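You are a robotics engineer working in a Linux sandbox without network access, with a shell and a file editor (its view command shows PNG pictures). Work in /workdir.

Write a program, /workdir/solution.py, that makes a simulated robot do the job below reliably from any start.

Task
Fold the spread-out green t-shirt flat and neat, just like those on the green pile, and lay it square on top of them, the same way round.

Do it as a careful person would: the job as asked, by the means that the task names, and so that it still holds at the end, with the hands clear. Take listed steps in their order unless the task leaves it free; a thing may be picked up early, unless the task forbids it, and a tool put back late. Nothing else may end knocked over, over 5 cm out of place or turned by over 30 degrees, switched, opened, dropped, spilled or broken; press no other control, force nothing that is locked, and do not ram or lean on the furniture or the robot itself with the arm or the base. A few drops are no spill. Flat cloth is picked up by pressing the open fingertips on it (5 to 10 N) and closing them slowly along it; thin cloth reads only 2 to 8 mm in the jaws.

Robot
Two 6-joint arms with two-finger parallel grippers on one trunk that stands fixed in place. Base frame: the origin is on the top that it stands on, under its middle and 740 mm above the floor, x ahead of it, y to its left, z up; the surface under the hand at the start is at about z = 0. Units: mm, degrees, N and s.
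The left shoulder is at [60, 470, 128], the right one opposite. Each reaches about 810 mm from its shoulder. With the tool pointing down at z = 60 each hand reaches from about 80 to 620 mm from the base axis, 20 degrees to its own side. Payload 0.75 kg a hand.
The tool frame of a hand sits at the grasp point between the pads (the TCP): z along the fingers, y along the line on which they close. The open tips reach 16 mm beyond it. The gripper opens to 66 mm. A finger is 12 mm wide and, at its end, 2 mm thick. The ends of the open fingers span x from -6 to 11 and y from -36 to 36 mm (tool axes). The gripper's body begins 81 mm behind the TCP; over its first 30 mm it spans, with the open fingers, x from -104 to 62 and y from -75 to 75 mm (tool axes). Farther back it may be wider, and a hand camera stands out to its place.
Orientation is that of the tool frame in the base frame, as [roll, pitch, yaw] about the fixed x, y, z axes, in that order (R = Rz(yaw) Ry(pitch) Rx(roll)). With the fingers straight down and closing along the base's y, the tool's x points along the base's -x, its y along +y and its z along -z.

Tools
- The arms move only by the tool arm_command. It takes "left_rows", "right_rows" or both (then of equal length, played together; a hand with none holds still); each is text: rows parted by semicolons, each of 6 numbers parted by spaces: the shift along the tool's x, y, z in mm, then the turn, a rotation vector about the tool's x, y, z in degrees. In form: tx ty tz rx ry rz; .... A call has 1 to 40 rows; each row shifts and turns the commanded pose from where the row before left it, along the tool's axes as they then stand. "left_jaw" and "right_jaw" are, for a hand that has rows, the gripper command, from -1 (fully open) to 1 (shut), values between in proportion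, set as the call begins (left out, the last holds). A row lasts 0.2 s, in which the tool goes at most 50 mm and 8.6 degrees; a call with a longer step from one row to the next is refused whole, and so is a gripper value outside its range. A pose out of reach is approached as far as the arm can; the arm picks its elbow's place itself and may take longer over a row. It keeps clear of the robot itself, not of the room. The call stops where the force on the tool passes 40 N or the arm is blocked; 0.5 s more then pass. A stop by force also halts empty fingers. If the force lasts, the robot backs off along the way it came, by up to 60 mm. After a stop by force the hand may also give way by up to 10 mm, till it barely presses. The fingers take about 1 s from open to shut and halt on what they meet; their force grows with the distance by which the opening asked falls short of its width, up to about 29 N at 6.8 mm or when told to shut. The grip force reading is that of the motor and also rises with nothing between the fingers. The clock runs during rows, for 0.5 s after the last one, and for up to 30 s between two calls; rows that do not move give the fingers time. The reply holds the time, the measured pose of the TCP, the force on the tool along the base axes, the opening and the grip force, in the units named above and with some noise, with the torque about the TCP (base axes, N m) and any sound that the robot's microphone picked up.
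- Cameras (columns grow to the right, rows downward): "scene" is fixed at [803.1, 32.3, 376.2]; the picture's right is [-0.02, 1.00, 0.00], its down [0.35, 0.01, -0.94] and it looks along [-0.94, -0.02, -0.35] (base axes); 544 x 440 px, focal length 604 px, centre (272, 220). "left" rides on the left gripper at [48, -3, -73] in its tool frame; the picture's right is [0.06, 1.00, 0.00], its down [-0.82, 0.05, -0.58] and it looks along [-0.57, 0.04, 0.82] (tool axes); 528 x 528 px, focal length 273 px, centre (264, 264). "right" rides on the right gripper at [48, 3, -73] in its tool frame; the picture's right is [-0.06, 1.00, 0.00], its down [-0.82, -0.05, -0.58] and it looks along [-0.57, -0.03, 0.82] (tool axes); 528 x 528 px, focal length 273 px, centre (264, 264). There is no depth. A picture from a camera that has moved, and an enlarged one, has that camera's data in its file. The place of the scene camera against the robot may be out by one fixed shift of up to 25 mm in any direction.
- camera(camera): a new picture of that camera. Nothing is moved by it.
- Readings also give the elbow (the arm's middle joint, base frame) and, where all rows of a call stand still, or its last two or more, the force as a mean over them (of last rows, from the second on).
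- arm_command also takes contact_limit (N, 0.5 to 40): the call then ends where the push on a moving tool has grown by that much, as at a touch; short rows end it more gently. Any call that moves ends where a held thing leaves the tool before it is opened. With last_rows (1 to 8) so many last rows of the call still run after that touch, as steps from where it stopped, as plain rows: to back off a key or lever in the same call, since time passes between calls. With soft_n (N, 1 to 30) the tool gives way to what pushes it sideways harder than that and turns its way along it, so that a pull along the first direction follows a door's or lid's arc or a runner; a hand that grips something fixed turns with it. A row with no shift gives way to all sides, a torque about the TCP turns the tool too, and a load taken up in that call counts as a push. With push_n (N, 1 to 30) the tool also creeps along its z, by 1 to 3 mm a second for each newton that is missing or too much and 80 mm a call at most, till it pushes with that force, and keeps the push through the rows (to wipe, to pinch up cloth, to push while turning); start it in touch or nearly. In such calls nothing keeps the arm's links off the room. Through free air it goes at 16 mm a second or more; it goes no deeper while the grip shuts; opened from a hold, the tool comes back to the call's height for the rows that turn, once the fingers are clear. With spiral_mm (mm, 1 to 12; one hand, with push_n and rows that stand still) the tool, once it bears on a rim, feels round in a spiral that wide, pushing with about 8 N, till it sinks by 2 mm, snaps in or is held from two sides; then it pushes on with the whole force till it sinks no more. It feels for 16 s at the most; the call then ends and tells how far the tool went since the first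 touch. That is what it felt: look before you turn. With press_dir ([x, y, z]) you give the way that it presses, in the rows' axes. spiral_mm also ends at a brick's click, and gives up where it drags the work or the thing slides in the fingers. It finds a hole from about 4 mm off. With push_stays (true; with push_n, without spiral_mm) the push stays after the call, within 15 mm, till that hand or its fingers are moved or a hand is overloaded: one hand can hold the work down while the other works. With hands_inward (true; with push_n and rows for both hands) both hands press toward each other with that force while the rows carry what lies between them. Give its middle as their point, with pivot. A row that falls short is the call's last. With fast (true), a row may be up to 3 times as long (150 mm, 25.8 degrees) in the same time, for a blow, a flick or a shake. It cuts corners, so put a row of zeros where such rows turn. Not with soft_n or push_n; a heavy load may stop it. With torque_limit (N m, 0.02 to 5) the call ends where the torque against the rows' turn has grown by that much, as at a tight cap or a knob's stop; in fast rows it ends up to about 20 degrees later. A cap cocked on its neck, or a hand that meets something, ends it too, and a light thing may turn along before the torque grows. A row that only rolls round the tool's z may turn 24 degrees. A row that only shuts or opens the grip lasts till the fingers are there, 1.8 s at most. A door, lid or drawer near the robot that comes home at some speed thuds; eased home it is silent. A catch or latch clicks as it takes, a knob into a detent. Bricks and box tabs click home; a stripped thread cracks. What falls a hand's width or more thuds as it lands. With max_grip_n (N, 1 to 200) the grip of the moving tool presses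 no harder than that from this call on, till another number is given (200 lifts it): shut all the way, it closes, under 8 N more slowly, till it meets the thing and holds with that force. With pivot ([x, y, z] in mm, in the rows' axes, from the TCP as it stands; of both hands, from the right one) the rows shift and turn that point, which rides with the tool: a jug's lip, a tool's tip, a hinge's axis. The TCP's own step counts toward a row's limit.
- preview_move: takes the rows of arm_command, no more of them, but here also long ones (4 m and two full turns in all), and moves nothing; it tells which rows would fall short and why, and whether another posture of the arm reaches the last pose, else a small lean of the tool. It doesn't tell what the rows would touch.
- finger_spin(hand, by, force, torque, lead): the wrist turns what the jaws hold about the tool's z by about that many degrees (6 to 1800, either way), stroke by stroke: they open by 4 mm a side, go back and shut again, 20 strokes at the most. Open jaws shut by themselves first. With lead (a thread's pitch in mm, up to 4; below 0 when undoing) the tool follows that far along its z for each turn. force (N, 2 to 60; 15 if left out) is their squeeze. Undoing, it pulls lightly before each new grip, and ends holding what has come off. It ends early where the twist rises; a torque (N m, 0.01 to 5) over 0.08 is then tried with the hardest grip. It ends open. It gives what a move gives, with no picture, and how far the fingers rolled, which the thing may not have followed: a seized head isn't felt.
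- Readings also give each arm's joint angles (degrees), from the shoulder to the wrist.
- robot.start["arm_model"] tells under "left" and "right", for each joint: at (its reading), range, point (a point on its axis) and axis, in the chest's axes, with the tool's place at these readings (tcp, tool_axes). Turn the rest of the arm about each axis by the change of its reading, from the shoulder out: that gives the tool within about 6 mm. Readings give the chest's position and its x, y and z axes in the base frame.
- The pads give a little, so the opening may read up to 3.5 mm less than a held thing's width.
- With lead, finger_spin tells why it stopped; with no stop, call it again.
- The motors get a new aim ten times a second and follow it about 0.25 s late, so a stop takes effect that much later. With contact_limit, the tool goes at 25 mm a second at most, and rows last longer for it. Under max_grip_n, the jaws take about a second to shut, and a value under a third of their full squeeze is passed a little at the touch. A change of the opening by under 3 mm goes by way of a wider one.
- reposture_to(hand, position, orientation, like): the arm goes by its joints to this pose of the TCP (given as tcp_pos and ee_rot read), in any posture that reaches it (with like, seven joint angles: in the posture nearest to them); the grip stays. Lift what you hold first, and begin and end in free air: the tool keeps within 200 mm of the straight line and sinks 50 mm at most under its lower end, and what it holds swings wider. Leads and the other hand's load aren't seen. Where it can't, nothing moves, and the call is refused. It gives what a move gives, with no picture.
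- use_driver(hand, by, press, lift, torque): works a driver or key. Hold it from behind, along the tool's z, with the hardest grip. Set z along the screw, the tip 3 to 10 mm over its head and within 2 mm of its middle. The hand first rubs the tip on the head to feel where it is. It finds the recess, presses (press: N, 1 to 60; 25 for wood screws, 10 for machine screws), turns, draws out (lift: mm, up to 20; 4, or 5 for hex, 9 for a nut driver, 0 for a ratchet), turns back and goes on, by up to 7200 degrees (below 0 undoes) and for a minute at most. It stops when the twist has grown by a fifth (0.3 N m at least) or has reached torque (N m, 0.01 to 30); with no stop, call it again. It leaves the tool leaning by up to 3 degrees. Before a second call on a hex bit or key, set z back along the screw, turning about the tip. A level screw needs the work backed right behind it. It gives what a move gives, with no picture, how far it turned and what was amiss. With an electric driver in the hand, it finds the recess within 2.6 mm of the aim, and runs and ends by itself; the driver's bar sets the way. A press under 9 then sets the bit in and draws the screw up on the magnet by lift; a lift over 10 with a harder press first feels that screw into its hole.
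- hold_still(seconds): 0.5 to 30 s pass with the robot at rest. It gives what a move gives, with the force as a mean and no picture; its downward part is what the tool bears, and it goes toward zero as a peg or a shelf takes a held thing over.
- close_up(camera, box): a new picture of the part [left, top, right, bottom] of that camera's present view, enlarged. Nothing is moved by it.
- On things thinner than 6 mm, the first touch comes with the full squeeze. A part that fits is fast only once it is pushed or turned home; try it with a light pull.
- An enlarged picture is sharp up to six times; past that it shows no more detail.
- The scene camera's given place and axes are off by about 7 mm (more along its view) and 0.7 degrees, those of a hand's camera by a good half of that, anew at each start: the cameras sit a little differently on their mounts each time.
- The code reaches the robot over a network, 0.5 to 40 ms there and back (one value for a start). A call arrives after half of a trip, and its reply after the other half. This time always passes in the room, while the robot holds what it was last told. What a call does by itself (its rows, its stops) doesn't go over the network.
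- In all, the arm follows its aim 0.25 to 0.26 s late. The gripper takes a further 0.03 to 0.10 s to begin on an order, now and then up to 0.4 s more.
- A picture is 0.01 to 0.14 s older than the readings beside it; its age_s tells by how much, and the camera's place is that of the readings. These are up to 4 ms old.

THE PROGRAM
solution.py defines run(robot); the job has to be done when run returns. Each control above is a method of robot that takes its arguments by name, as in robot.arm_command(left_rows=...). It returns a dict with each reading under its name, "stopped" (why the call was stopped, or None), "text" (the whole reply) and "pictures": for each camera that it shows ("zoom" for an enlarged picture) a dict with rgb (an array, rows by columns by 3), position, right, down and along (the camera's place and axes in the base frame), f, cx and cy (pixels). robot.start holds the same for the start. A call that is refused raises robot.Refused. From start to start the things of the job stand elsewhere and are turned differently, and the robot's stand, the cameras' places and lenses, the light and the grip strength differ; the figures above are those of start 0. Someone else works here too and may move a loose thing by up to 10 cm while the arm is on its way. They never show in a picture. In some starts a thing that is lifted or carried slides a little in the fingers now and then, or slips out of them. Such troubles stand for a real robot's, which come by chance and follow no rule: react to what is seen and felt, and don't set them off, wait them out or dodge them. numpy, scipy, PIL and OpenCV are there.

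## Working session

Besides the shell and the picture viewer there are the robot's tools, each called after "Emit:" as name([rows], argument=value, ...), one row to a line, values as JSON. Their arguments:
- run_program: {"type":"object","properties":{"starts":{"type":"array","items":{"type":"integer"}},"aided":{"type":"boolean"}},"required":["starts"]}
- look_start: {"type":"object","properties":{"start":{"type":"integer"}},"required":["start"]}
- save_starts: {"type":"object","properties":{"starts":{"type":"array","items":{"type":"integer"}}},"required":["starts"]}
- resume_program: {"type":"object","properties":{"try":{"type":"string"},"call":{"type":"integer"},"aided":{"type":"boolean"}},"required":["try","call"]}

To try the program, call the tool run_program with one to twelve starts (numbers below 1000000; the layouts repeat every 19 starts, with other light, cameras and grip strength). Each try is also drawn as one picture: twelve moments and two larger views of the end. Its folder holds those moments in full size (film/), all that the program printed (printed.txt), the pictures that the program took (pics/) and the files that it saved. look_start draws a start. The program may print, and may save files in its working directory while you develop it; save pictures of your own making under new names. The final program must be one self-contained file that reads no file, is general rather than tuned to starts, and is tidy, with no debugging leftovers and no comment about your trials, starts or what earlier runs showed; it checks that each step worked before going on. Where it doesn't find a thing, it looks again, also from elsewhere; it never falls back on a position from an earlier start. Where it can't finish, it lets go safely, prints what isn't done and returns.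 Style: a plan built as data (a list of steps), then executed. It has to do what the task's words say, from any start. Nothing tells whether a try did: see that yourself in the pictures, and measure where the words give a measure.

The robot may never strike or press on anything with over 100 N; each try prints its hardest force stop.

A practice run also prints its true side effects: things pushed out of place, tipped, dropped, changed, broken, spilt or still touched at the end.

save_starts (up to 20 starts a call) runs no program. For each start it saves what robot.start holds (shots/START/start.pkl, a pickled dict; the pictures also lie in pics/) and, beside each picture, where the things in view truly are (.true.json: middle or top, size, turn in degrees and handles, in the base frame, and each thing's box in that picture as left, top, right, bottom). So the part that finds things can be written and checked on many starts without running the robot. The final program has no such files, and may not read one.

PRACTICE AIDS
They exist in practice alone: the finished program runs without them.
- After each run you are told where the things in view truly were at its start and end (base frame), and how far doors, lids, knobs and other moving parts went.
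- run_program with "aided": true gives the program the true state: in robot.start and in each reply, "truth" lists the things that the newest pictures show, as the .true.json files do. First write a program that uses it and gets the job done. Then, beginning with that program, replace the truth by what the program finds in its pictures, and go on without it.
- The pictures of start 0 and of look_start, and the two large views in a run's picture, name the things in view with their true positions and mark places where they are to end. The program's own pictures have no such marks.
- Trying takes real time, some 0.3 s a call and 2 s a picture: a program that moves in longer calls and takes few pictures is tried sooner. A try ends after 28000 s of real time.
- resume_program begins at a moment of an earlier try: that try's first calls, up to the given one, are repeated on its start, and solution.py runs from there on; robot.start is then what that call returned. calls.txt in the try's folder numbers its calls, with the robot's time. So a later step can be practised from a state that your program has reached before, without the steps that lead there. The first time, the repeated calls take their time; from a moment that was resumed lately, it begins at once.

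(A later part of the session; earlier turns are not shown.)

```bash
cd /workdir; python3 -c "
import pickle, json, numpy as np
for s in range(19):
    t=json.load(open(f'shots/{s}/pics/000_left.true.json'))['things']
    d=pickle.load(open(f'shots/{s}/start.pkl','rb'))
    sh=t[0]; c=np.array(sh['own_corners']); hem=(c[0]+c[1])/2; n=np.array(sh['neck']); v=n-hem
    print(s,'hem',hem[:2],'ang %.1f len %.0f'%(np.degrees(np.arctan2(v[1],v[0])),np.linalg.norm(v)),'pile',[(x['centre'],x['yaw']) for x in t[1:2]],len(t),'scene',d['pictures']['scene']['position'],d['pictures']['scene']['f'],d['pictures']['left']['f'], d['chest position'], d['left_tcp_pos'],d['right_tcp_pos'])
"
```

```text
0 hem [87.5  3.5] ang 2.2 len 435 pile [([374.0, 409.0, 52.0], 90.0)] 4 scene [803.1  32.3 376.2] 604.4 272.8 [-0.2, -0.0, 127.9] [327.4, 131.0, 205.7] [273.2, -94.0, 259.5]
1 hem [ 55.5 -27.5] ang 11.9 len 435 pile [([374.0, 459.0, 52.0], 90.0)] 4 scene [-106.4 -392.3  423.6] 604.4 272.8 [0.1, 0.1, 127.9] [450.0, 335.2, 206.3] [347.7, -57.3, 204.6]
2 hem [ 52.5 -67.5] ang -0.3 len 435 pile [([324.0, 359.0, 52.0], 90.0)] 4 scene [762.  246.8 433.1] 604.4 272.8 [0.0, -0.0, 128.0] [339.5, 94.6, 205.5] [416.3, -282.5, 206.9]
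3 hem [34.5 43.5] ang 7.2 len 434 pile [([324.0, 509.0, 52.0], 90.0)] 4 scene [-25.7 699.1 332.2] 604.4 272.8 [0.0, 0.1, 128.1] [311.8, 278.8, 272.4] [352.5, -27.6, 204.5]
4 hem [90.5 55.5] ang 6.8 len 435 pile [([374.0, 509.0, 52.0], 90.0)] 4 scene [1239.5  237.   547.7] 604.4 272.8 [-0.0, 0.1, 127.9] [427.7, 401.5, 239.0] [285.2, -39.3, 231.3]
5 hem [ 84.5 -42. ] ang -1.8 len 435 pile [([374.0, 359.0, 52.0], 90.0)] 4 scene [783.9 135.7 376.5] 604.4 272.8 [-0.1, -0.1, 127.9] [327.8, 129.4, 205.2] [294.3, -195.4, 294.4]
6 hem [ 89.  -52.5] ang 3.2 len 435 pile [([374.0, 359.0, 52.0], 90.0)] 4 scene [778.3 182.3 415.4] 604.4 272.8 [0.2, -0.1, 128.0] [328.3, 128.4, 205.7] [380.8, -169.1, 205.5]
7 hem [ 65.5 -36.5] ang 0.5 len 435 pile [([324.0, 409.0, 52.0], 90.0)] 4 scene [ -54.2 -550.7  329.8] 604.4 272.8 [-0.0, 0.1, 128.1] [383.4, 163.2, 205.5] [330.7, -122.4, 205.7]
8 hem [ 83. -70.] ang 4.1 len 434 pile [([374.0, 409.0, 52.0], 90.0)] 4 scene [ 828.8 -137.8  339.6] 604.4 272.8 [0.1, -0.1, 128.1] [326.8, 132.8, 229.0] [376.9, -176.6, 206.3]
9 hem [ 93.5 -79. ] ang -5.2 len 434 pile [([374.0, 309.0, 52.0], 90.0)] 4 scene [-106.   443.6  284.4] 604.4 272.8 [0.1, 0.0, 128.0] [345.3, 68.8, 204.8] [270.1, -228.7, 316.2]
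10 hem [66.  13.5] ang 1.6 len 434 pile [([374.0, 409.0, 52.0], 90.0)] 4 scene [ 815.5 -134.6  373.3] 604.4 272.8 [0.1, 0.1, 128.0] [384.9, 159.8, 206.1] [326.2, -133.7, 248.9]
11 hem [ 71.  -24.5] ang 5.5 len 434 pile [([374.0, 409.0, 52.0], 90.0)] 4 scene [793.8 204.2 294.9] 594.4 272.8 [-0.1, -0.2, 128.1] [314.7, 159.7, 275.8] [325.4, -136.3, 249.5]
12 hem [59.5  6. ] ang -5.0 len 434 pile [([374.0, 409.0, 52.0], 90.0)] 4 scene [766.8 270.4 339.5] 604.4 272.8 [-0.1, -0.1, 128.0] [325.3, 136.0, 256.5] [278.8, -75.0, 206.0]
13 hem [57.5 -7.5] ang 2.6 len 435 pile [([374.0, 409.0, 52.0], 90.0)] 4 scene [802.2 -75.6 411.5] 604.4 272.8 [-0.0, 0.1, 128.1] [354.8, 220.0, 238.3] [330.6, -122.3, 229.0]
14 hem [ 49.  104.5] ang -1.0 len 434 pile [([324.0, 509.0, 52.0], 90.0)] 4 scene [755.  407.7 267.9] 604.4 272.8 [0.1, 0.0, 128.0] [310.3, 280.4, 284.3] [288.3, 14.0, 204.3]
15 hem [91.5  7.5] ang -0.6 len 435 pile [([374.0, 409.0, 52.0], 90.0)] 4 scene [-69.7 554.5 336.4] 604.4 272.8 [-0.1, 0.0, 128.1] [314.5, 160.1, 226.5] [323.0, -142.5, 265.0]
16 hem [51.5 -3.5] ang 0.3 len 435 pile [([324.0, 409.0, 52.0], 90.0)] 4 scene [658.9 443.1 310. ] 604.4 272.8 [0.0, 0.0, 127.9] [300.3, 186.6, 294.4] [332.1, -118.0, 255.7]
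17 hem [ 93.5 -40.5] ang -0.1 len 435 pile [([374.0, 409.0, 52.0], 90.0)] 4 scene [841.2 157.5 364.2] 604.4 272.8 [0.0, -0.0, 128.0] [362.9, 205.3, 206.2] [377.3, -177.6, 205.9]
18 hem [46.5 37. ] ang -0.5 len 435 pile [([374.0, 459.0, 52.0], 90.0)] 4 scene [807.7 303.2 366.9] 604.4 272.8 [0.0, 0.1, 128.0] [383.7, 265.9, 230.4] [286.2, -38.6, 239.4]
```

View /workdir/pics/starts0.png

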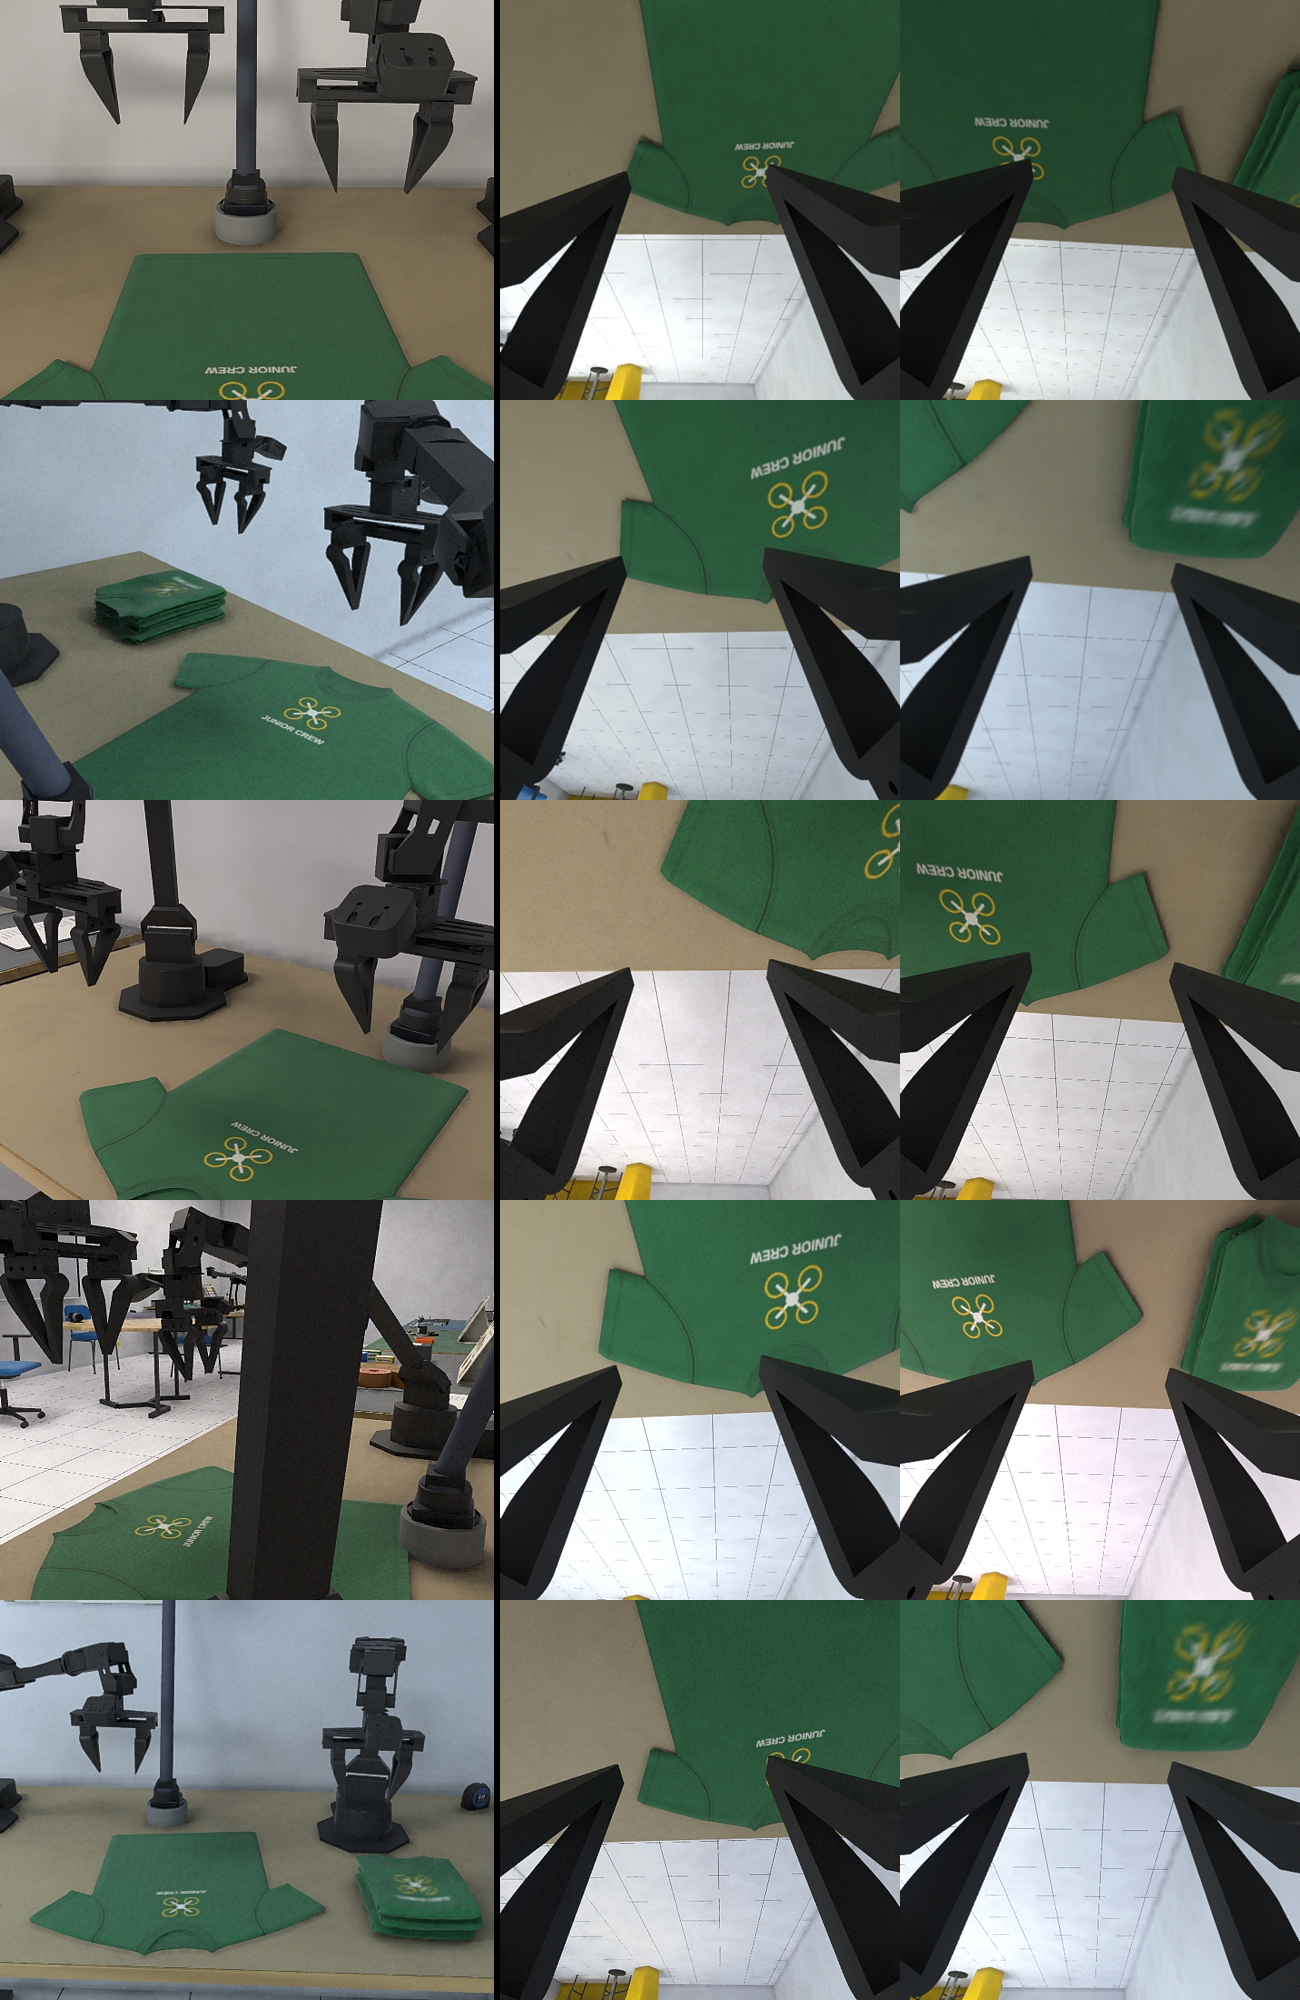

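Emit:
look_start(start=4)

```text
t: 0.0
left_tcp_pos: [427.7, 401.5, 239.0]
left_ee_rot: [179.7, -0.8, -180.0]
left_contact_force: [0.0, 0.3, -0.2]
left_wrist_torque: [0.01, -0.02, -0.01]
left_width: 66.0
left_finger_force: 0.0
left_joint angles: [10.6, 3.4, 0.0, 83.8, -0.2, 93.7, 10.6]
left_elbow: [136.0, 455.9, 423.9]
right_tcp_pos: [285.2, -39.3, 231.3]
right_ee_rot: [-179.2, -0.5, -179.8]
right_contact_force: [0.2, -0.5, -0.1]
right_wrist_torque: [-0.02, 0.04, -0.02]
right_width: 66.0
right_finger_force: 0.1
right_joint angles: [62.4, 29.1, 0.0, 47.5, 0.1, 104.4, 62.1]
right_elbow: [152.0, -295.2, 360.8]
chest position: [-0.0, 0.1, 127.9]
chest axes: [[1.0, -0.0002, 0.0], [0.0002, 1.0, 0.0], [0.0, 0.0, 1.0]]
pictures: runs/002_start4/pics/000_scene.png, runs/002_start4/pics/000_right.png, runs/002_start4/pics/000_left.png
```

View /workdir/runs/002_start4/pics/000_scene.png

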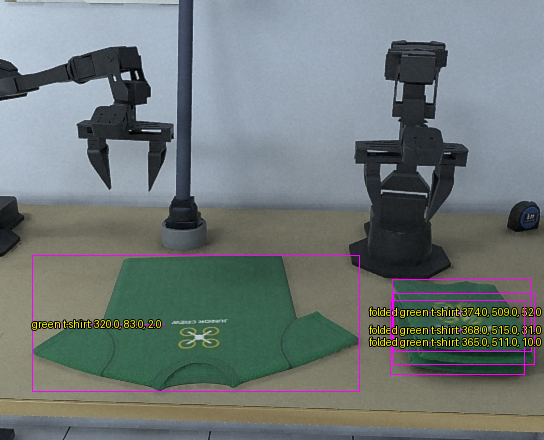

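View /workdir/pics/starts1.png

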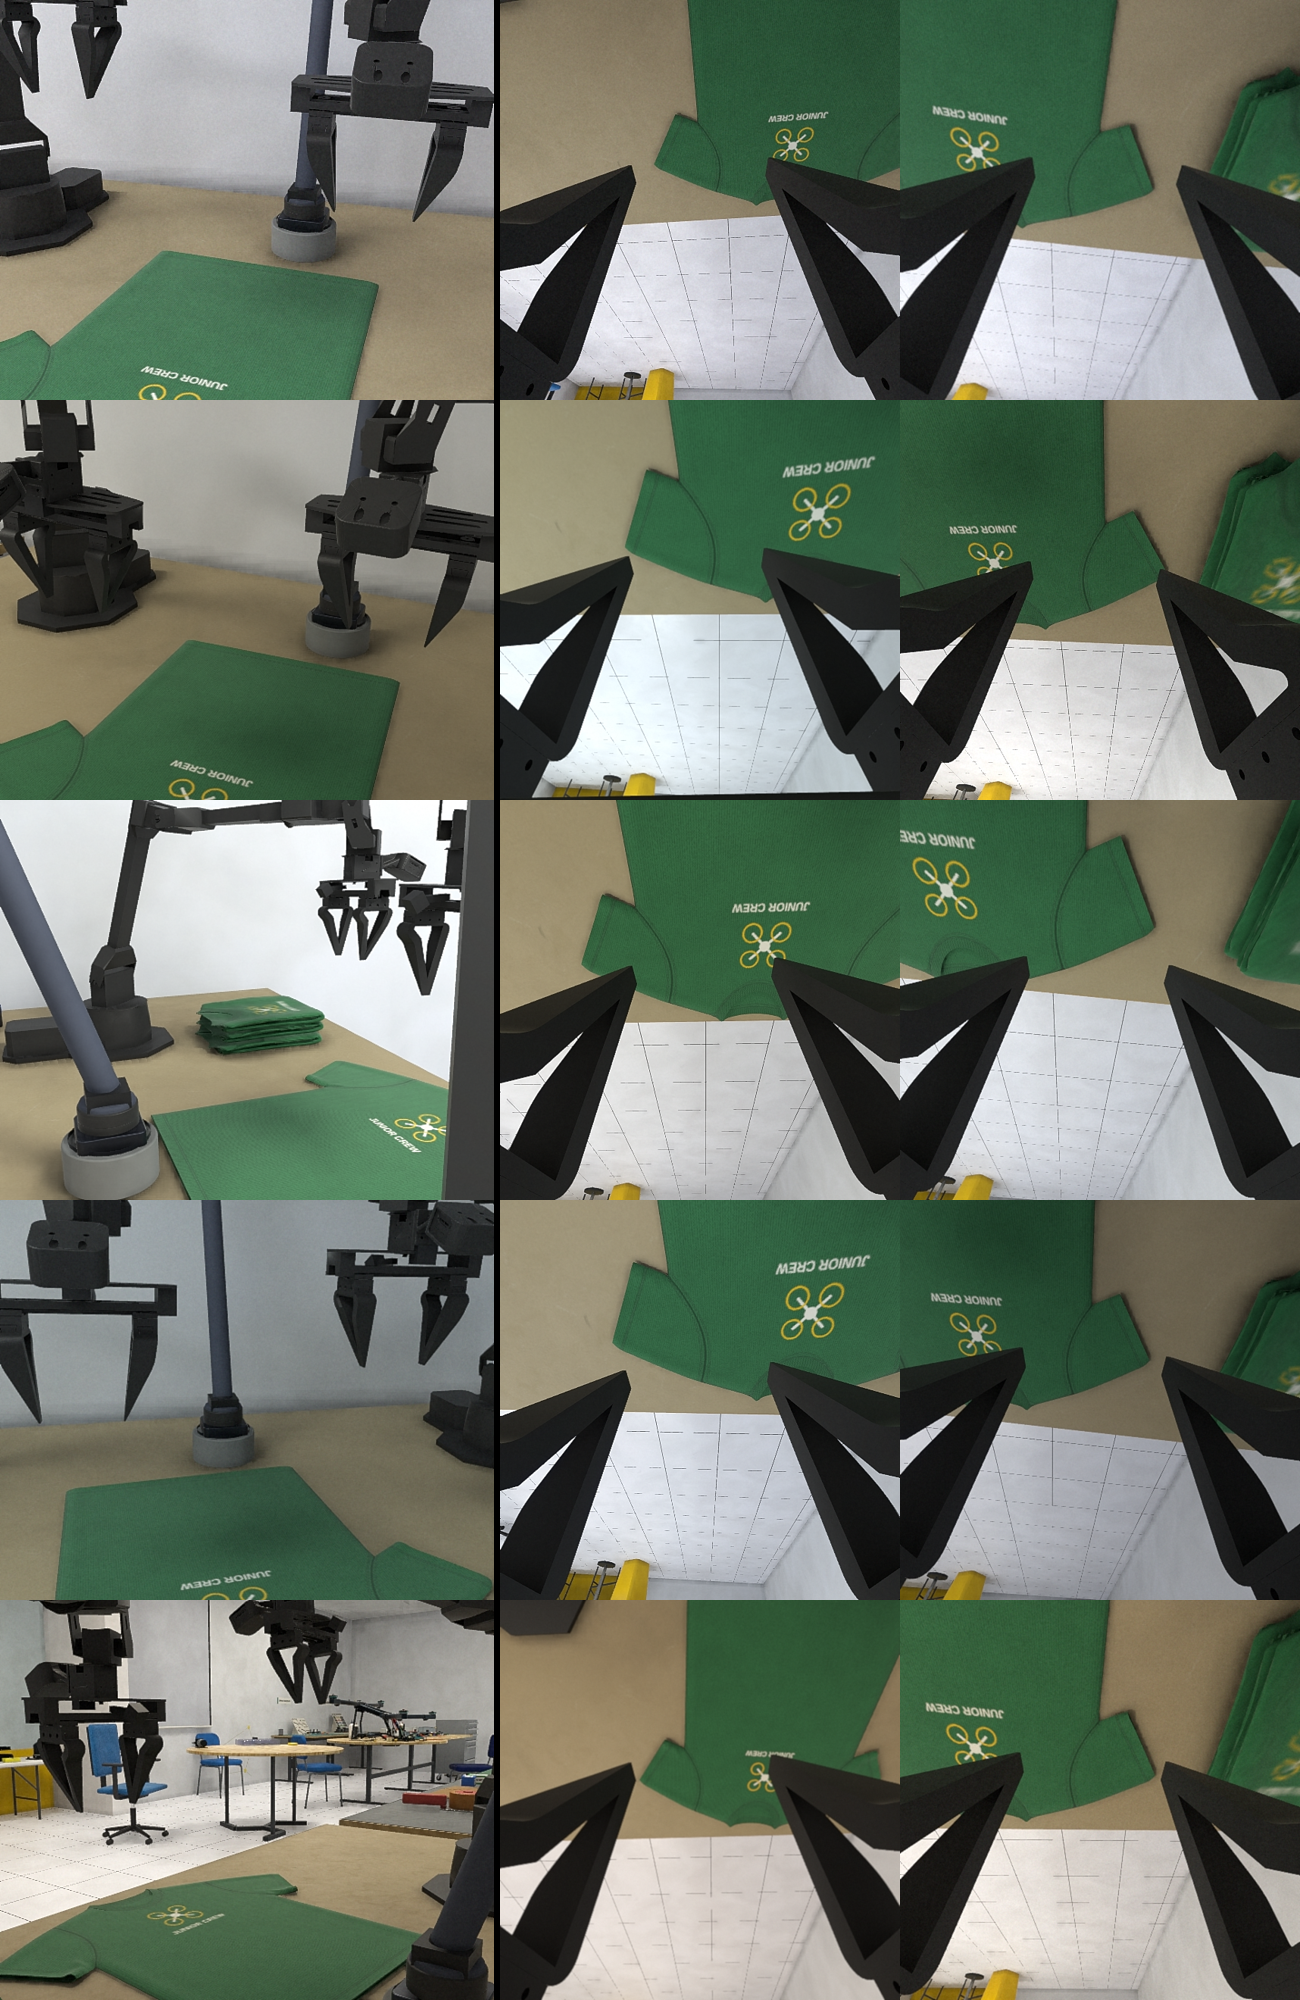

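```bash
mkdir -p /workdir/dev; cd /workdir; cat > dev/lib0.py <<'EOF'
import numpy as np, time
from scipy.spatial.transform import Rotation as Rot
DOWN = np.array([[-1.,0,0],[0,1,0],[0,0,-1]])
def Rz(a): return Rot.from_euler('z',a,degrees=True).as_matrix()
def Ry(a): return Rot.from_euler('y',a,degrees=True).as_matrix()
def Rx(a): return Rot.from_euler('x',a,degrees=True).as_matrix()
def pose(r,h):
    return np.array(r[h+'_tcp_pos'],float), Rot.from_euler('xyz',r[h+'_ee_rot'],degrees=True).as_matrix()
class Bot:
    def __init__(s,robot):
        s.r=robot; s.last=robot.start
        s.cmd={h:pose(robot.start,h) for h in ('left','right')}
    def rows(s,h,path):
        p,R=s.cmd[h]; out=[]
        for q,Q in path:
            d=R.T@(q-p); w=Rot.from_matrix(R.T@Q).as_rotvec(degrees=True)
            out.append(' '.join('%.3f'%v for v in [*d,*w])); p,R=q,Q
        return ';'.join(out)
    def go(s,step=40,extra=0,n=None,**kw):
        tg={h:kw.pop(h) for h in ('left','right') if h in kw}
        N=1
        for h,(q,Q) in tg.items():
            p,R=s.cmd[h]
            N=max(N,np.linalg.norm(np.array(q)-p)/step,Rot.from_matrix(R.T@Q).magnitude()*57.3/8)
        N=n or int(np.ceil(N))
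        for h,(q,Q) in tg.items():
            p,R=s.cmd[h]; q=np.array(q,float); w=Rot.from_matrix(R.T@Q).as_rotvec()
            path=[(p+(q-p)*t,R@Rot.from_rotvec(w*t).as_matrix()) for t in list(np.arange(1,N+1)/N)+[1]*extra]
            kw[h+'_rows']=s.rows(h,path); s.cmd[h]=(q,Q)
        t=time.time()
        s.last=s.r.arm_command(**kw)
        r=s.last
        print('t',r['t'],'real %.1f'%(time.time()-t),'stopped',r['stopped'],list(r.get('pictures',{})))
        for h in tg: print('  ',h,'cmd',s.cmd[h][0].round(1),'is',r[h+'_tcp_pos'],r[h+'_ee_rot'],'F',r[h+'_contact_force'],'w',r[h+'_width'],r[h+'_finger_force'])
        return r
EOF
cat dev/lib0.py > solution.py; cat >> solution.py <<'EOF'
def run(robot):
    import os
    print(os.getcwd(), os.listdir('.'))
    b=Bot(robot)
    r=b.go(left=([330,410,260],Ry(25)@DOWN),right=([300,-60,380],Ry(25)@DOWN))
    print(r['text']); print(r.keys())
    robot.camera(camera='left'); robot.camera(camera='right')
    r=b.go(left=([330,410,260],Ry(25)@DOWN),right=([300,-60,380],Ry(25)@DOWN))
    r=b.go(left=([330,410,260],Ry(25)@DOWN),right=([300,-60,380],Ry(25)@DOWN))
    r=b.go(left=([330,410,180],Ry(25)@DOWN),right=([480,10,120],Ry(15)@DOWN))
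    robot.camera(camera='left'); robot.camera(camera='right')
    r=b.go(left=([220,300,100],Rz(45)@Ry(-20)@DOWN),right=([420,-200,60],Ry(0)@DOWN))
    robot.camera(camera='left'); robot.camera(camera='right')
EOF
```

```text
(no output)
```

Emit:
run_program(starts=[0], aided=true)

```text
start 0: the program ran to its end; ended at 6 s after 11 calls; force stops 0; side effects: none; picture: runs/003_start0/film.png
truly, at the start (base frame, mm): green t-shirt middle [319.0, 12.0, 2.0], its own corners (two of the hem, then the upper outer ends) [[81.0, 170.0, 2.0], [94.0, -163.0, 2.0], [443.0, -235.0, 3.0], [424.0, 269.0, 3.0]], the middle of its top edge [522.0, 20.0, 2.0], 100% lying open; folded green t-shirt middle [374.0, 409.0, 52.0], turned 90.0 degrees; folded green t-shirt middle [368.0, 415.0, 31.0], turned 91.0 degrees; folded green t-shirt middle [365.0, 411.0, 10.0], turned 89.0 degrees
truly, at the end (base frame, mm): green t-shirt middle [319.0, 12.0, 2.0], its own corners (two of the hem, then the upper outer ends) [[81.0, 170.0, 2.0], [94.0, -163.0, 2.0], [443.0, -235.0, 3.0], [424.0, 269.0, 3.0]], the middle of its top edge [522.0, 20.0, 2.0], 100% lying open; folded green t-shirt middle [374.0, 409.0, 52.0], turned 90.0 degrees; folded green t-shirt middle [365.0, 411.0, 10.0], turned 89.0 degrees; folded green t-shirt middle [368.0, 415.0, 31.0], turned 91.0 degrees
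t_tcp_pos: [331.8, 268.9, 230.0]
left_ee_rot: [179.6, -12.9, -179.8]
left_contact_force: [7.9, -4.2, 2.4]
left_wrist_torque: [-0.04, -0.23, 0.03]
left_width: 66.0
left_finger_force: 0.2
left_joint angles: [32.6, 3.1, 0.0, 86.9, 6.8, 101.1, 33.4]
left_elbow: [124.0, 429.0, 424.1]
right_tcp_pos: [281.8, -80.9, 307.4]
right_ee_rot: [-179.9, -10.0, -179.4]
right_contact_force: [-8.1, -11.4, -9.3]
right_wrist_torque: [0.13, -0.17, -0.05]
right_width: 66.0
right_finger_force: 0.1
right_joint angles: [56.7, 31.6, 0.0, 28.0, 10.2, 125.7, 61.6]
right_elbow: [173.9, -295.9, 352.1]
right hand out of reach, approached as far as the arm can: row 4 (row 4: joint 5 at its end (1 is at the shoulder); short by 15.0 mm and 3.0 degrees)
left joints allow a turn about the tool's z of: [200.0, -140.0]
right joints allow a turn about the tool's z of: [110.0, -230.0]
chest position: [-0.2, -0.0, 127.9]
chest axes: [[1.0, 0.0, 0.0], [0.0, 1.0, 0.0], [0.0, 0.0, 1.0]]
dict_keys(['stopped', 'text', 't', 'left_tcp_pos', 'left_ee_rot', 'left_contact_force', 'left_wrist_torque', 'left_width', 'left_finger_force', 'left_joint angles', 'left_elbow', 'right_tcp_pos', 'right_ee_rot', 'right_contact_force', 'right_wrist_torque', 'right_width', 'right_finger_force', 'right_joint angles', 'right_elbow', 'right hand out of reach, approached as far as the arm can', "left joints allow a turn about the tool's z of", "right joints allow a turn about the tool's z of", 'chest position', 'chest axes', 'truth', 'pictures'])
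t 2.1 real 0.5 stopped None []
   left cmd [330. 410. 260.] is [331.0, 269.0, 230.2] [179.6, -13.0, -179.9] F [8.7, -5.7, 1.8] w 66.0 0.1
   right cmd [300. -60. 380.] is [281.7, -80.9, 307.6] [-179.9, -10.0, -179.4] F [-8.5, -12.1, -9.6] w 66.0 0.1
t 2.8 real 0.4 stopped None []
   left cmd [330. 410. 260.] is [330.9, 269.0, 230.2] [179.6, -13.0, -179.9] F [8.6, -5.8, 1.7] w 66.0 0.0
   right cmd [300. -60. 380.] is [281.8, -80.9, 307.7] [-179.9, -10.0, -179.4] F [-7.6, -11.7, -9.2] w 66.0 0.0
t 3.9 real 0.8 stopped None []
   left cmd [330. 410. 180.] is [333.3, 270.1, 210.4] [-179.9, -12.6, 179.9] F [2.1, -2.5, 2.6] w 66.0 0.0
   right cmd [480.  10. 120.] is [344.7, -63.9, 253.9] [-179.9, -7.5, -180.0] F [-1.2, -4.1, -0.5] w 66.0 0.0
t 6.2 real 1.4 stopped None []
   left cmd [220. 300. 100.] is [242.4, 162.9, 104.9] [-170.5, 28.2, -131.3] F [-1.4, 6.9, -1.1] w 66.0 0.0
   right cmd [ 420. -200.   60.] is [294.4, -271.5, 185.6] [179.9, 7.1, -179.7] F [4.7, 6.1, 2.5] w 66.0 0.1
```

```bash
cd /workdir/runs/003_start0; ls -R . | head -50; cat calls.txt; head -5 printed.txt
```

```text
.:
calls.txt
film
film.png
pics
printed.txt
solution.py

./film:
00_0s.png
01_0s.png
02_0s.png
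03_6s.png
04_6s.png
05_6s.png
06_6s.png
07_6s.png
08_6s.png
09_6s.png
10_6s.png
11_6s.png

./pics:
000_left.json
000_left.png
000_right.json
000_right.png
000_scene.json
000_scene.png
002_left.json
002_left.png
003_right.json
003_right.png
007_left.json
007_left.png
008_right.json
008_right.png
011_left.json
011_left.png
012_right.json
012_right.png
1 1.3 s arm_command
2 1.3 s camera
3 1.4 s camera
4 2.1 s arm_command
5 2.8 s arm_command
6 3.9 s arm_command
7 3.9 s camera
8 3.9 s camera
9 6.2 s arm_command
10 6.2 s camera
11 6.2 s camera
/workdir/runs/003_start0 ['.link', 'solution.py', 'printed.txt', 'pics']
t 1.3 real 0.9 stopped None []
   left cmd [330. 410. 260.] is [331.8, 268.9, 230.0] [179.6, -12.9, -179.8] F [7.9, -4.2, 2.4] w 66.0 0.2
   right cmd [300. -60. 380.] is [281.8, -80.9, 307.4] [-179.9, -10.0, -179.4] F [-8.1, -11.4, -9.3] w 66.0 0.1
t: 1.3
```

View /workdir/runs/003_start0/film.png

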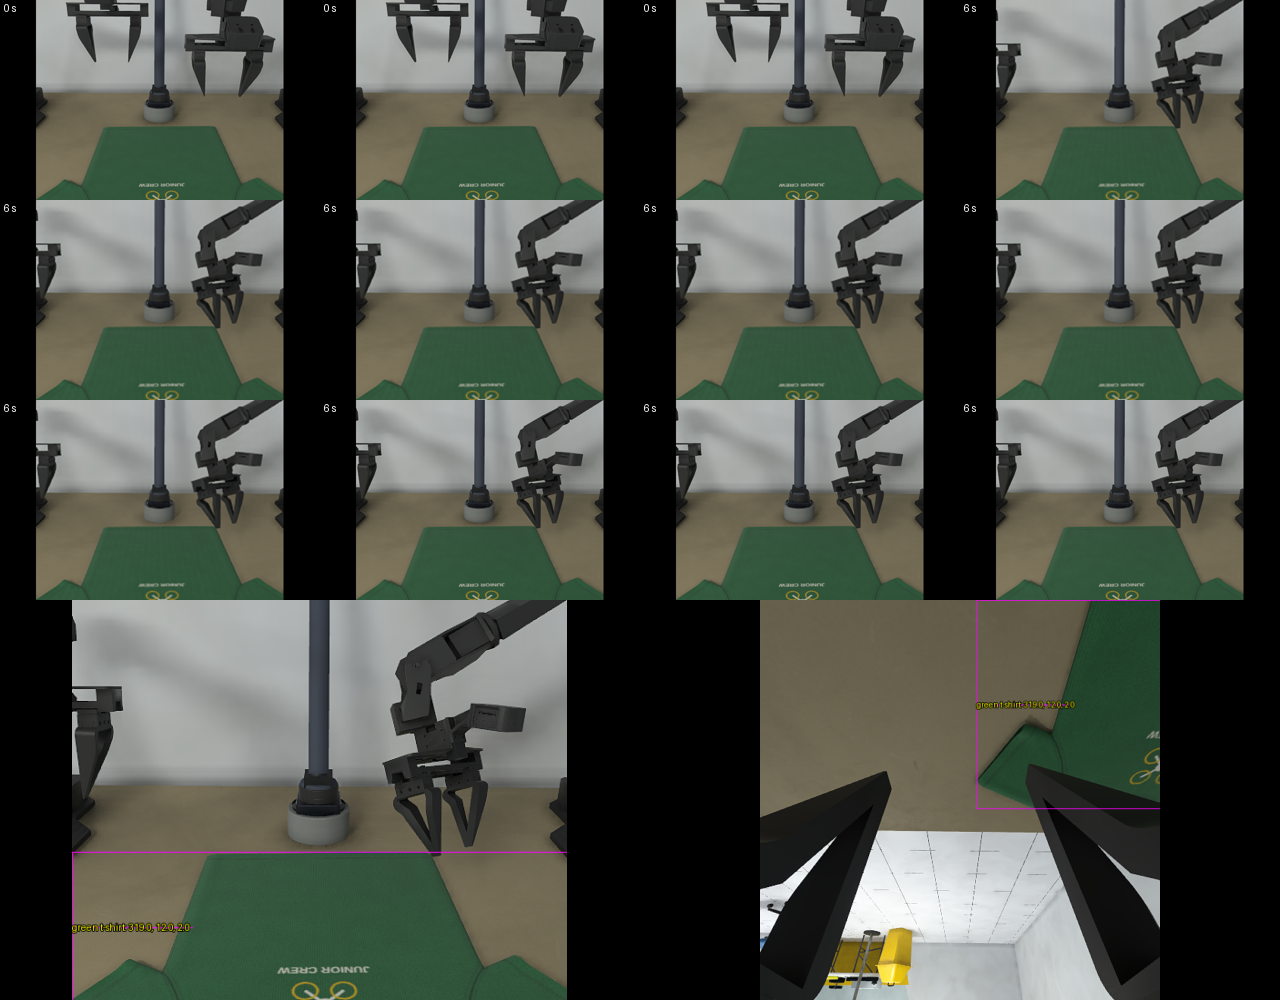

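```bash
cd /workdir; cat > dev/lib0.py <<'EOF'
import numpy as np, time, pickle
from scipy.spatial.transform import Rotation as Rot
DOWN = np.array([[-1.,0,0],[0,1,0],[0,0,-1]])
def Rz(a): return Rot.from_euler('z',a,degrees=True).as_matrix()
def Ry(a): return Rot.from_euler('y',a,degrees=True).as_matrix()
def Rx(a): return Rot.from_euler('x',a,degrees=True).as_matrix()
def rv(v): return Rot.from_rotvec(v,degrees=True).as_matrix()
def pose(r,h):
    return np.array(r[h+'_tcp_pos'],float), Rot.from_euler('xyz',r[h+'_ee_rot'],degrees=True).as_matrix()
J=[0,1,3,4,5,6]
class Arm:
    def __init__(s,start,h):
        m=start['arm_model'][h]; c=np.array(start['chest position'])
        s.q0=np.array(m['at'])[J]; s.lim=np.array(m['range'])[J]
        s.pt=np.array(m['point'])[J]+c; s.ax=np.array(m['axis'])[J]; s.ax/=np.linalg.norm(s.ax,axis=1)[:,None]
        s.p0=np.array(m['tcp'])+c; s.R0=Rot.from_matrix(np.array(m['tool_axes']).T).as_matrix()
    def fk(s,q,jac=False):
        R=np.eye(3); t=np.zeros(3); A=[];P=[]
        for i in range(6):
            A.append(R@s.ax[i]); P.append(R@s.pt[i]+t)
            Q=rv(s.ax[i]*(q[i]-s.q0[i])); t=t+R@(s.pt[i]-Q@s.pt[i]); R=R@Q
        p=R@s.p0+t; R=R@s.R0
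        if jac:
            A=np.array(A);P=np.array(P)
            return p,R,np.vstack([np.cross(A,p-P).T,A.T*200])*np.pi/180,P
        return p,R
    def ik(s,p,R,q):
        q=np.array(q,float)
        for i in range(40):
            a,B,Jm,_=s.fk(q,True)
            e=np.r_[p-a,Rot.from_matrix(R@B.T).as_rotvec()*200]
            if np.linalg.norm(e)<0.2: return q
            d=np.linalg.solve(Jm.T@Jm+0.02*np.eye(6),Jm.T@e); q=q+d*min(1,20/np.abs(d).max())
        return None
    def margin(s,q): return -99 if q is None else min((q-s.lim[:,0]).min(),(s.lim[:,1]-q).min())
class Bot:
    def __init__(s,robot):
        s.r=robot; s.last=robot.start
        s.cmd={h:pose(robot.start,h) for h in ('left','right')}
        s.log=[]
    def rows(s,h,path):
        p,R=s.cmd[h]; out=[]
        for q,Q in path:
            d=R.T@(q-p); w=Rot.from_matrix(R.T@Q).as_rotvec(degrees=True)
            out.append(' '.join('%.3f'%v for v in [*d,*w])); p,R=q,Q
        return ';'.join(out)
    def go(s,step=40,extra=0,n=None,**kw):
        tg={h:kw.pop(h) for h in ('left','right') if h in kw}
        N=1
        for h,(q,Q) in tg.items():
            p,R=s.cmd[h]
            N=max(N,np.linalg.norm(np.array(q)-p)/step,Rot.from_matrix(R.T@Q).magnitude()*57.3/8)
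        N=n or int(np.ceil(N))
        for h,(q,Q) in tg.items():
            p,R=s.cmd[h]; q=np.array(q,float); w=Rot.from_matrix(R.T@Q).as_rotvec()
            path=[(p+(q-p)*t,R@Rot.from_rotvec(w*t).as_matrix()) for t in list(np.arange(1,N+1)/N)+[1]*extra]
            kw[h+'_rows']=s.rows(h,path); s.cmd[h]=(q,Q)
        t=time.time()
        s.last=s.r.arm_command(**kw)
        r=s.last
        print('t',r['t'],'real %.1f'%(time.time()-t),'stopped',r['stopped'],[(k,v) for k,v in r.items() if not k.startswith(('left_','right_','chest','left joints','right joints')) and k not in('t','text','stopped','truth','pictures')])
        for h in tg: print('  ',h,'cmd',s.cmd[h][0].round(1),'is',r[h+'_tcp_pos'],r[h+'_ee_rot'],'F',r[h+'_contact_force'],'w',r[h+'_width'],r[h+'_finger_force'])
        return r
    def snap(s,c):
        r=s.r.camera(camera=c); s.log.append((c,dict(r),dict(s.last))); return r
    def save(s): pickle.dump(s.log,open('log.pkl','wb'))
EOF
python3 - <<'EOF'
import sys; sys.path.insert(0,'/workdir/dev')
from lib0 import *
d=pickle.load(open('/workdir/shots/0/start.pkl','rb'))
for h in ['left','right']:
    A=Arm(d,h)
    print(A.fk(A.q0), pose(d,h))
L=Arm(d,'left');Rr=Arm(d,'right')
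print(L.fk(np.array([32.6, 3.1, 0.0, 86.9, 6.8, 101.1, 33.4])[J]))
for p,R in [([330,410,260],Ry(25)@DOWN),([330,410,180],Ry(25)@DOWN),([300,100,350],Ry(-35)@DOWN)]:
    print(L.ik(np.array(p),R,L.q0))
for yaw in [0,30,60,90,120,-30,-60,-90]:
  for z in [250,350,450]:
    print(yaw,z,np.round(Rr.ik(np.array([300,-30,z]),Rz(yaw)@Ry(25)@DOWN,Rr.q0),0) if Rr.ik(np.array([300,-30,z]),Rz(yaw)@Ry(25)@DOWN,Rr.q0) is not None else None)
EOF
```

```text
(array([327.3, 131.1, 205.8]), array([[-0.99993411,  0.00480763, -0.01042411],
       [ 0.00469319,  0.99992876,  0.01097492],
       [ 0.01047613,  0.01092527, -0.99988544]])) (array([327.4, 131. , 205.7]), array([[-0.99993146,  0.00534533, -0.01041624],
       [ 0.00523568,  0.99993089,  0.01052647],
       [ 0.01047178,  0.01047121, -0.99989034]]))
(array([272.8, -93.9, 259.4]), array([[-0.99994968, -0.00590803, -0.00810799],
       [-0.00579189,  0.99988135, -0.01427345],
       [ 0.00819136, -0.01422577, -0.99986526]])) (array([273.2, -94. , 259.5]), array([[-0.99994822, -0.00535729, -0.00865246],
       [-0.00523576,  0.99988818, -0.01400768],
       [ 0.00872654, -0.01396165, -0.99986445]]))
(array([331.50267665, 268.7357659 , 229.66469795]), array([[-0.97458611, -0.00235696, -0.22400081],
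       [-0.00379122,  0.99997497,  0.00597309],
       [ 0.22398112,  0.00667053, -0.97457065]]))
[9.59391283e+00 7.73619326e-02 8.74162832e+01 4.56127275e+00
 1.17163955e+02 1.07480777e+01]
[  9.60548217   1.39756475 101.19527711   4.16688314 102.09251256
   9.54164487]
[ 71.23156111   9.3807504   61.27480494 -33.01723422  95.59869954
  63.81294096]
0 250 None
0 350 None
0 450 None
30 250 None
30 350 None
30 450 None
60 250 None
60 350 None
60 450 None
90 250 None
90 350 None
90 450 None
120 250 None
120 350 None
120 450 None
-30 250 [ 52.  35.  37.  26. 109.  90.]
-30 350 None
-30 450 None
-60 250 [ 52.  22.  59.  23.  89. 114.]
-60 350 None
-60 450 None
-90 250 [ 56.  14.  71.  14.  74. 145.]
-90 350 [ 56.  22.  39.  14.  98. 150.]
-90 450 None
```

```bash
cd /workdir; cat dev/lib0.py > solution.py; cat >> solution.py <<'EOF'
def run(robot):
    b=Bot(robot)
    r=b.go(left=([330,410,230],Ry(25)@DOWN),right=([420,-150,150],Ry(0)@DOWN))
    b.snap('left'); b.snap('right')
    robot.close_up(camera='left',box=[150,60,380,290])
    r=b.go(left=([250,410,140],Ry(15)@DOWN),right=([420,-100,100],Rz(45)@DOWN))
    b.snap('left'); b.snap('right')
    r=b.go(left=([350,250,110],Rz(70)@Ry(-20)@DOWN),right=([400,-250,60],Rz(60)@DOWN))
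    b.snap('left'); b.snap('right')
    r=b.go(left=([440,120,120],Rz(-60)@Ry(0)@DOWN),right=([400,-250,60],Rz(60)@DOWN))
    b.snap('left'); b.snap('right')
    b.save()
EOF
```

```text
(no output)
```

Emit:
run_program(starts=[0], aided=true)

```text
start 0: the program ran to its end; ended at 11 s after 13 calls; force stops 0; side effects: none; picture: runs/004_start0/film.png
truly, at the start (base frame, mm): green t-shirt middle [319.0, 12.0, 2.0], its own corners (two of the hem, then the upper outer ends) [[81.0, 170.0, 2.0], [94.0, -163.0, 2.0], [443.0, -235.0, 3.0], [424.0, 269.0, 3.0]], the middle of its top edge [522.0, 20.0, 2.0], 100% lying open; folded green t-shirt middle [374.0, 409.0, 52.0], turned 90.0 degrees; folded green t-shirt middle [368.0, 415.0, 31.0], turned 91.0 degrees; folded green t-shirt middle [365.0, 411.0, 10.0], turned 89.0 degrees
truly, at the end (base frame, mm): green t-shirt middle [319.0, 12.0, 2.0], its own corners (two of the hem, then the upper outer ends) [[81.0, 170.0, 2.0], [94.0, -163.0, 2.0], [443.0, -235.0, 3.0], [424.0, 269.0, 3.0]], the middle of its top edge [522.0, 20.0, 2.0], 100% lying open; folded green t-shirt middle [374.0, 409.0, 52.0], turned 90.0 degrees; folded green t-shirt middle [365.0, 411.0, 10.0], turned 89.0 degrees
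t 2.1 real 1.3 stopped None []
   left cmd [330. 410. 230.] is [331.1, 409.5, 227.7] [-179.3, -24.9, -179.9] F [7.4, -0.3, 2.0] w 66.0 0.2
   right cmd [ 420. -150.  150.] is [418.6, -151.5, 151.4] [179.9, -0.2, 179.7] F [-6.4, -5.3, -0.9] w 66.0 0.1
t 3.9 real 1.1 stopped None []
   left cmd [250. 410. 140.] is [251.0, 409.1, 140.4] [-179.1, -15.5, 179.7] F [7.2, -1.3, 1.5] w 66.0 0.1
   right cmd [ 420. -100.  100.] is [417.9, -102.4, 101.5] [179.8, -0.6, -135.3] F [-8.2, -9.0, -1.1] w 66.0 0.0
t 6.5 real 1.6 stopped None []
   left cmd [350. 250. 110.] is [349.2, 250.6, 110.8] [-179.8, 19.3, -109.8] F [-5.5, 5.7, -1.5] w 66.0 0.1
   right cmd [ 400. -250.   60.] is [398.6, -247.7, 55.2] [179.4, -0.4, -120.1] F [8.2, 6.3, 0.0] w 66.0 0.1
t 10.5 real 2.1 stopped None []
   left cmd [440. 120. 120.] is [439.0, 119.9, 121.2] [179.9, 0.3, 120.3] F [-10.4, 8.7, -2.4] w 66.0 0.1
   right cmd [ 400. -250.   60.] is [398.3, -248.0, 55.5] [179.4, -0.4, -120.1] F [7.4, 5.1, -1.0] w 66.0 0.0
```

```bash
cd /workdir; cat > dev/mont.py <<'EOF'
import sys,glob
from PIL import Image, ImageDraw
def mont(files,out,cols=3,size=528):
    rows=(len(files)+cols-1)//cols
    W=Image.new('RGB',(cols*size,rows*size))
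    for i,f in enumerate(files):
        im=Image.open(f).convert('RGB'); im.thumbnail((size,size)) if max(im.size)>size else None
        ImageDraw.Draw(im).text((4,4),'/'.join(f.split('/')[-3:]),fill=(255,255,0))
        W.paste(im,((i%cols)*size,(i//cols)*size))
    W.save(out)
if __name__=='__main__':
    mont(sys.argv[4:],sys.argv[1],int(sys.argv[2]),int(sys.argv[3]))
EOF
python3 dev/mont.py pics/m.png 3 528 $(ls runs/004_start0/pics/*.png | tail -n +4)
```

```text
(no output)
```

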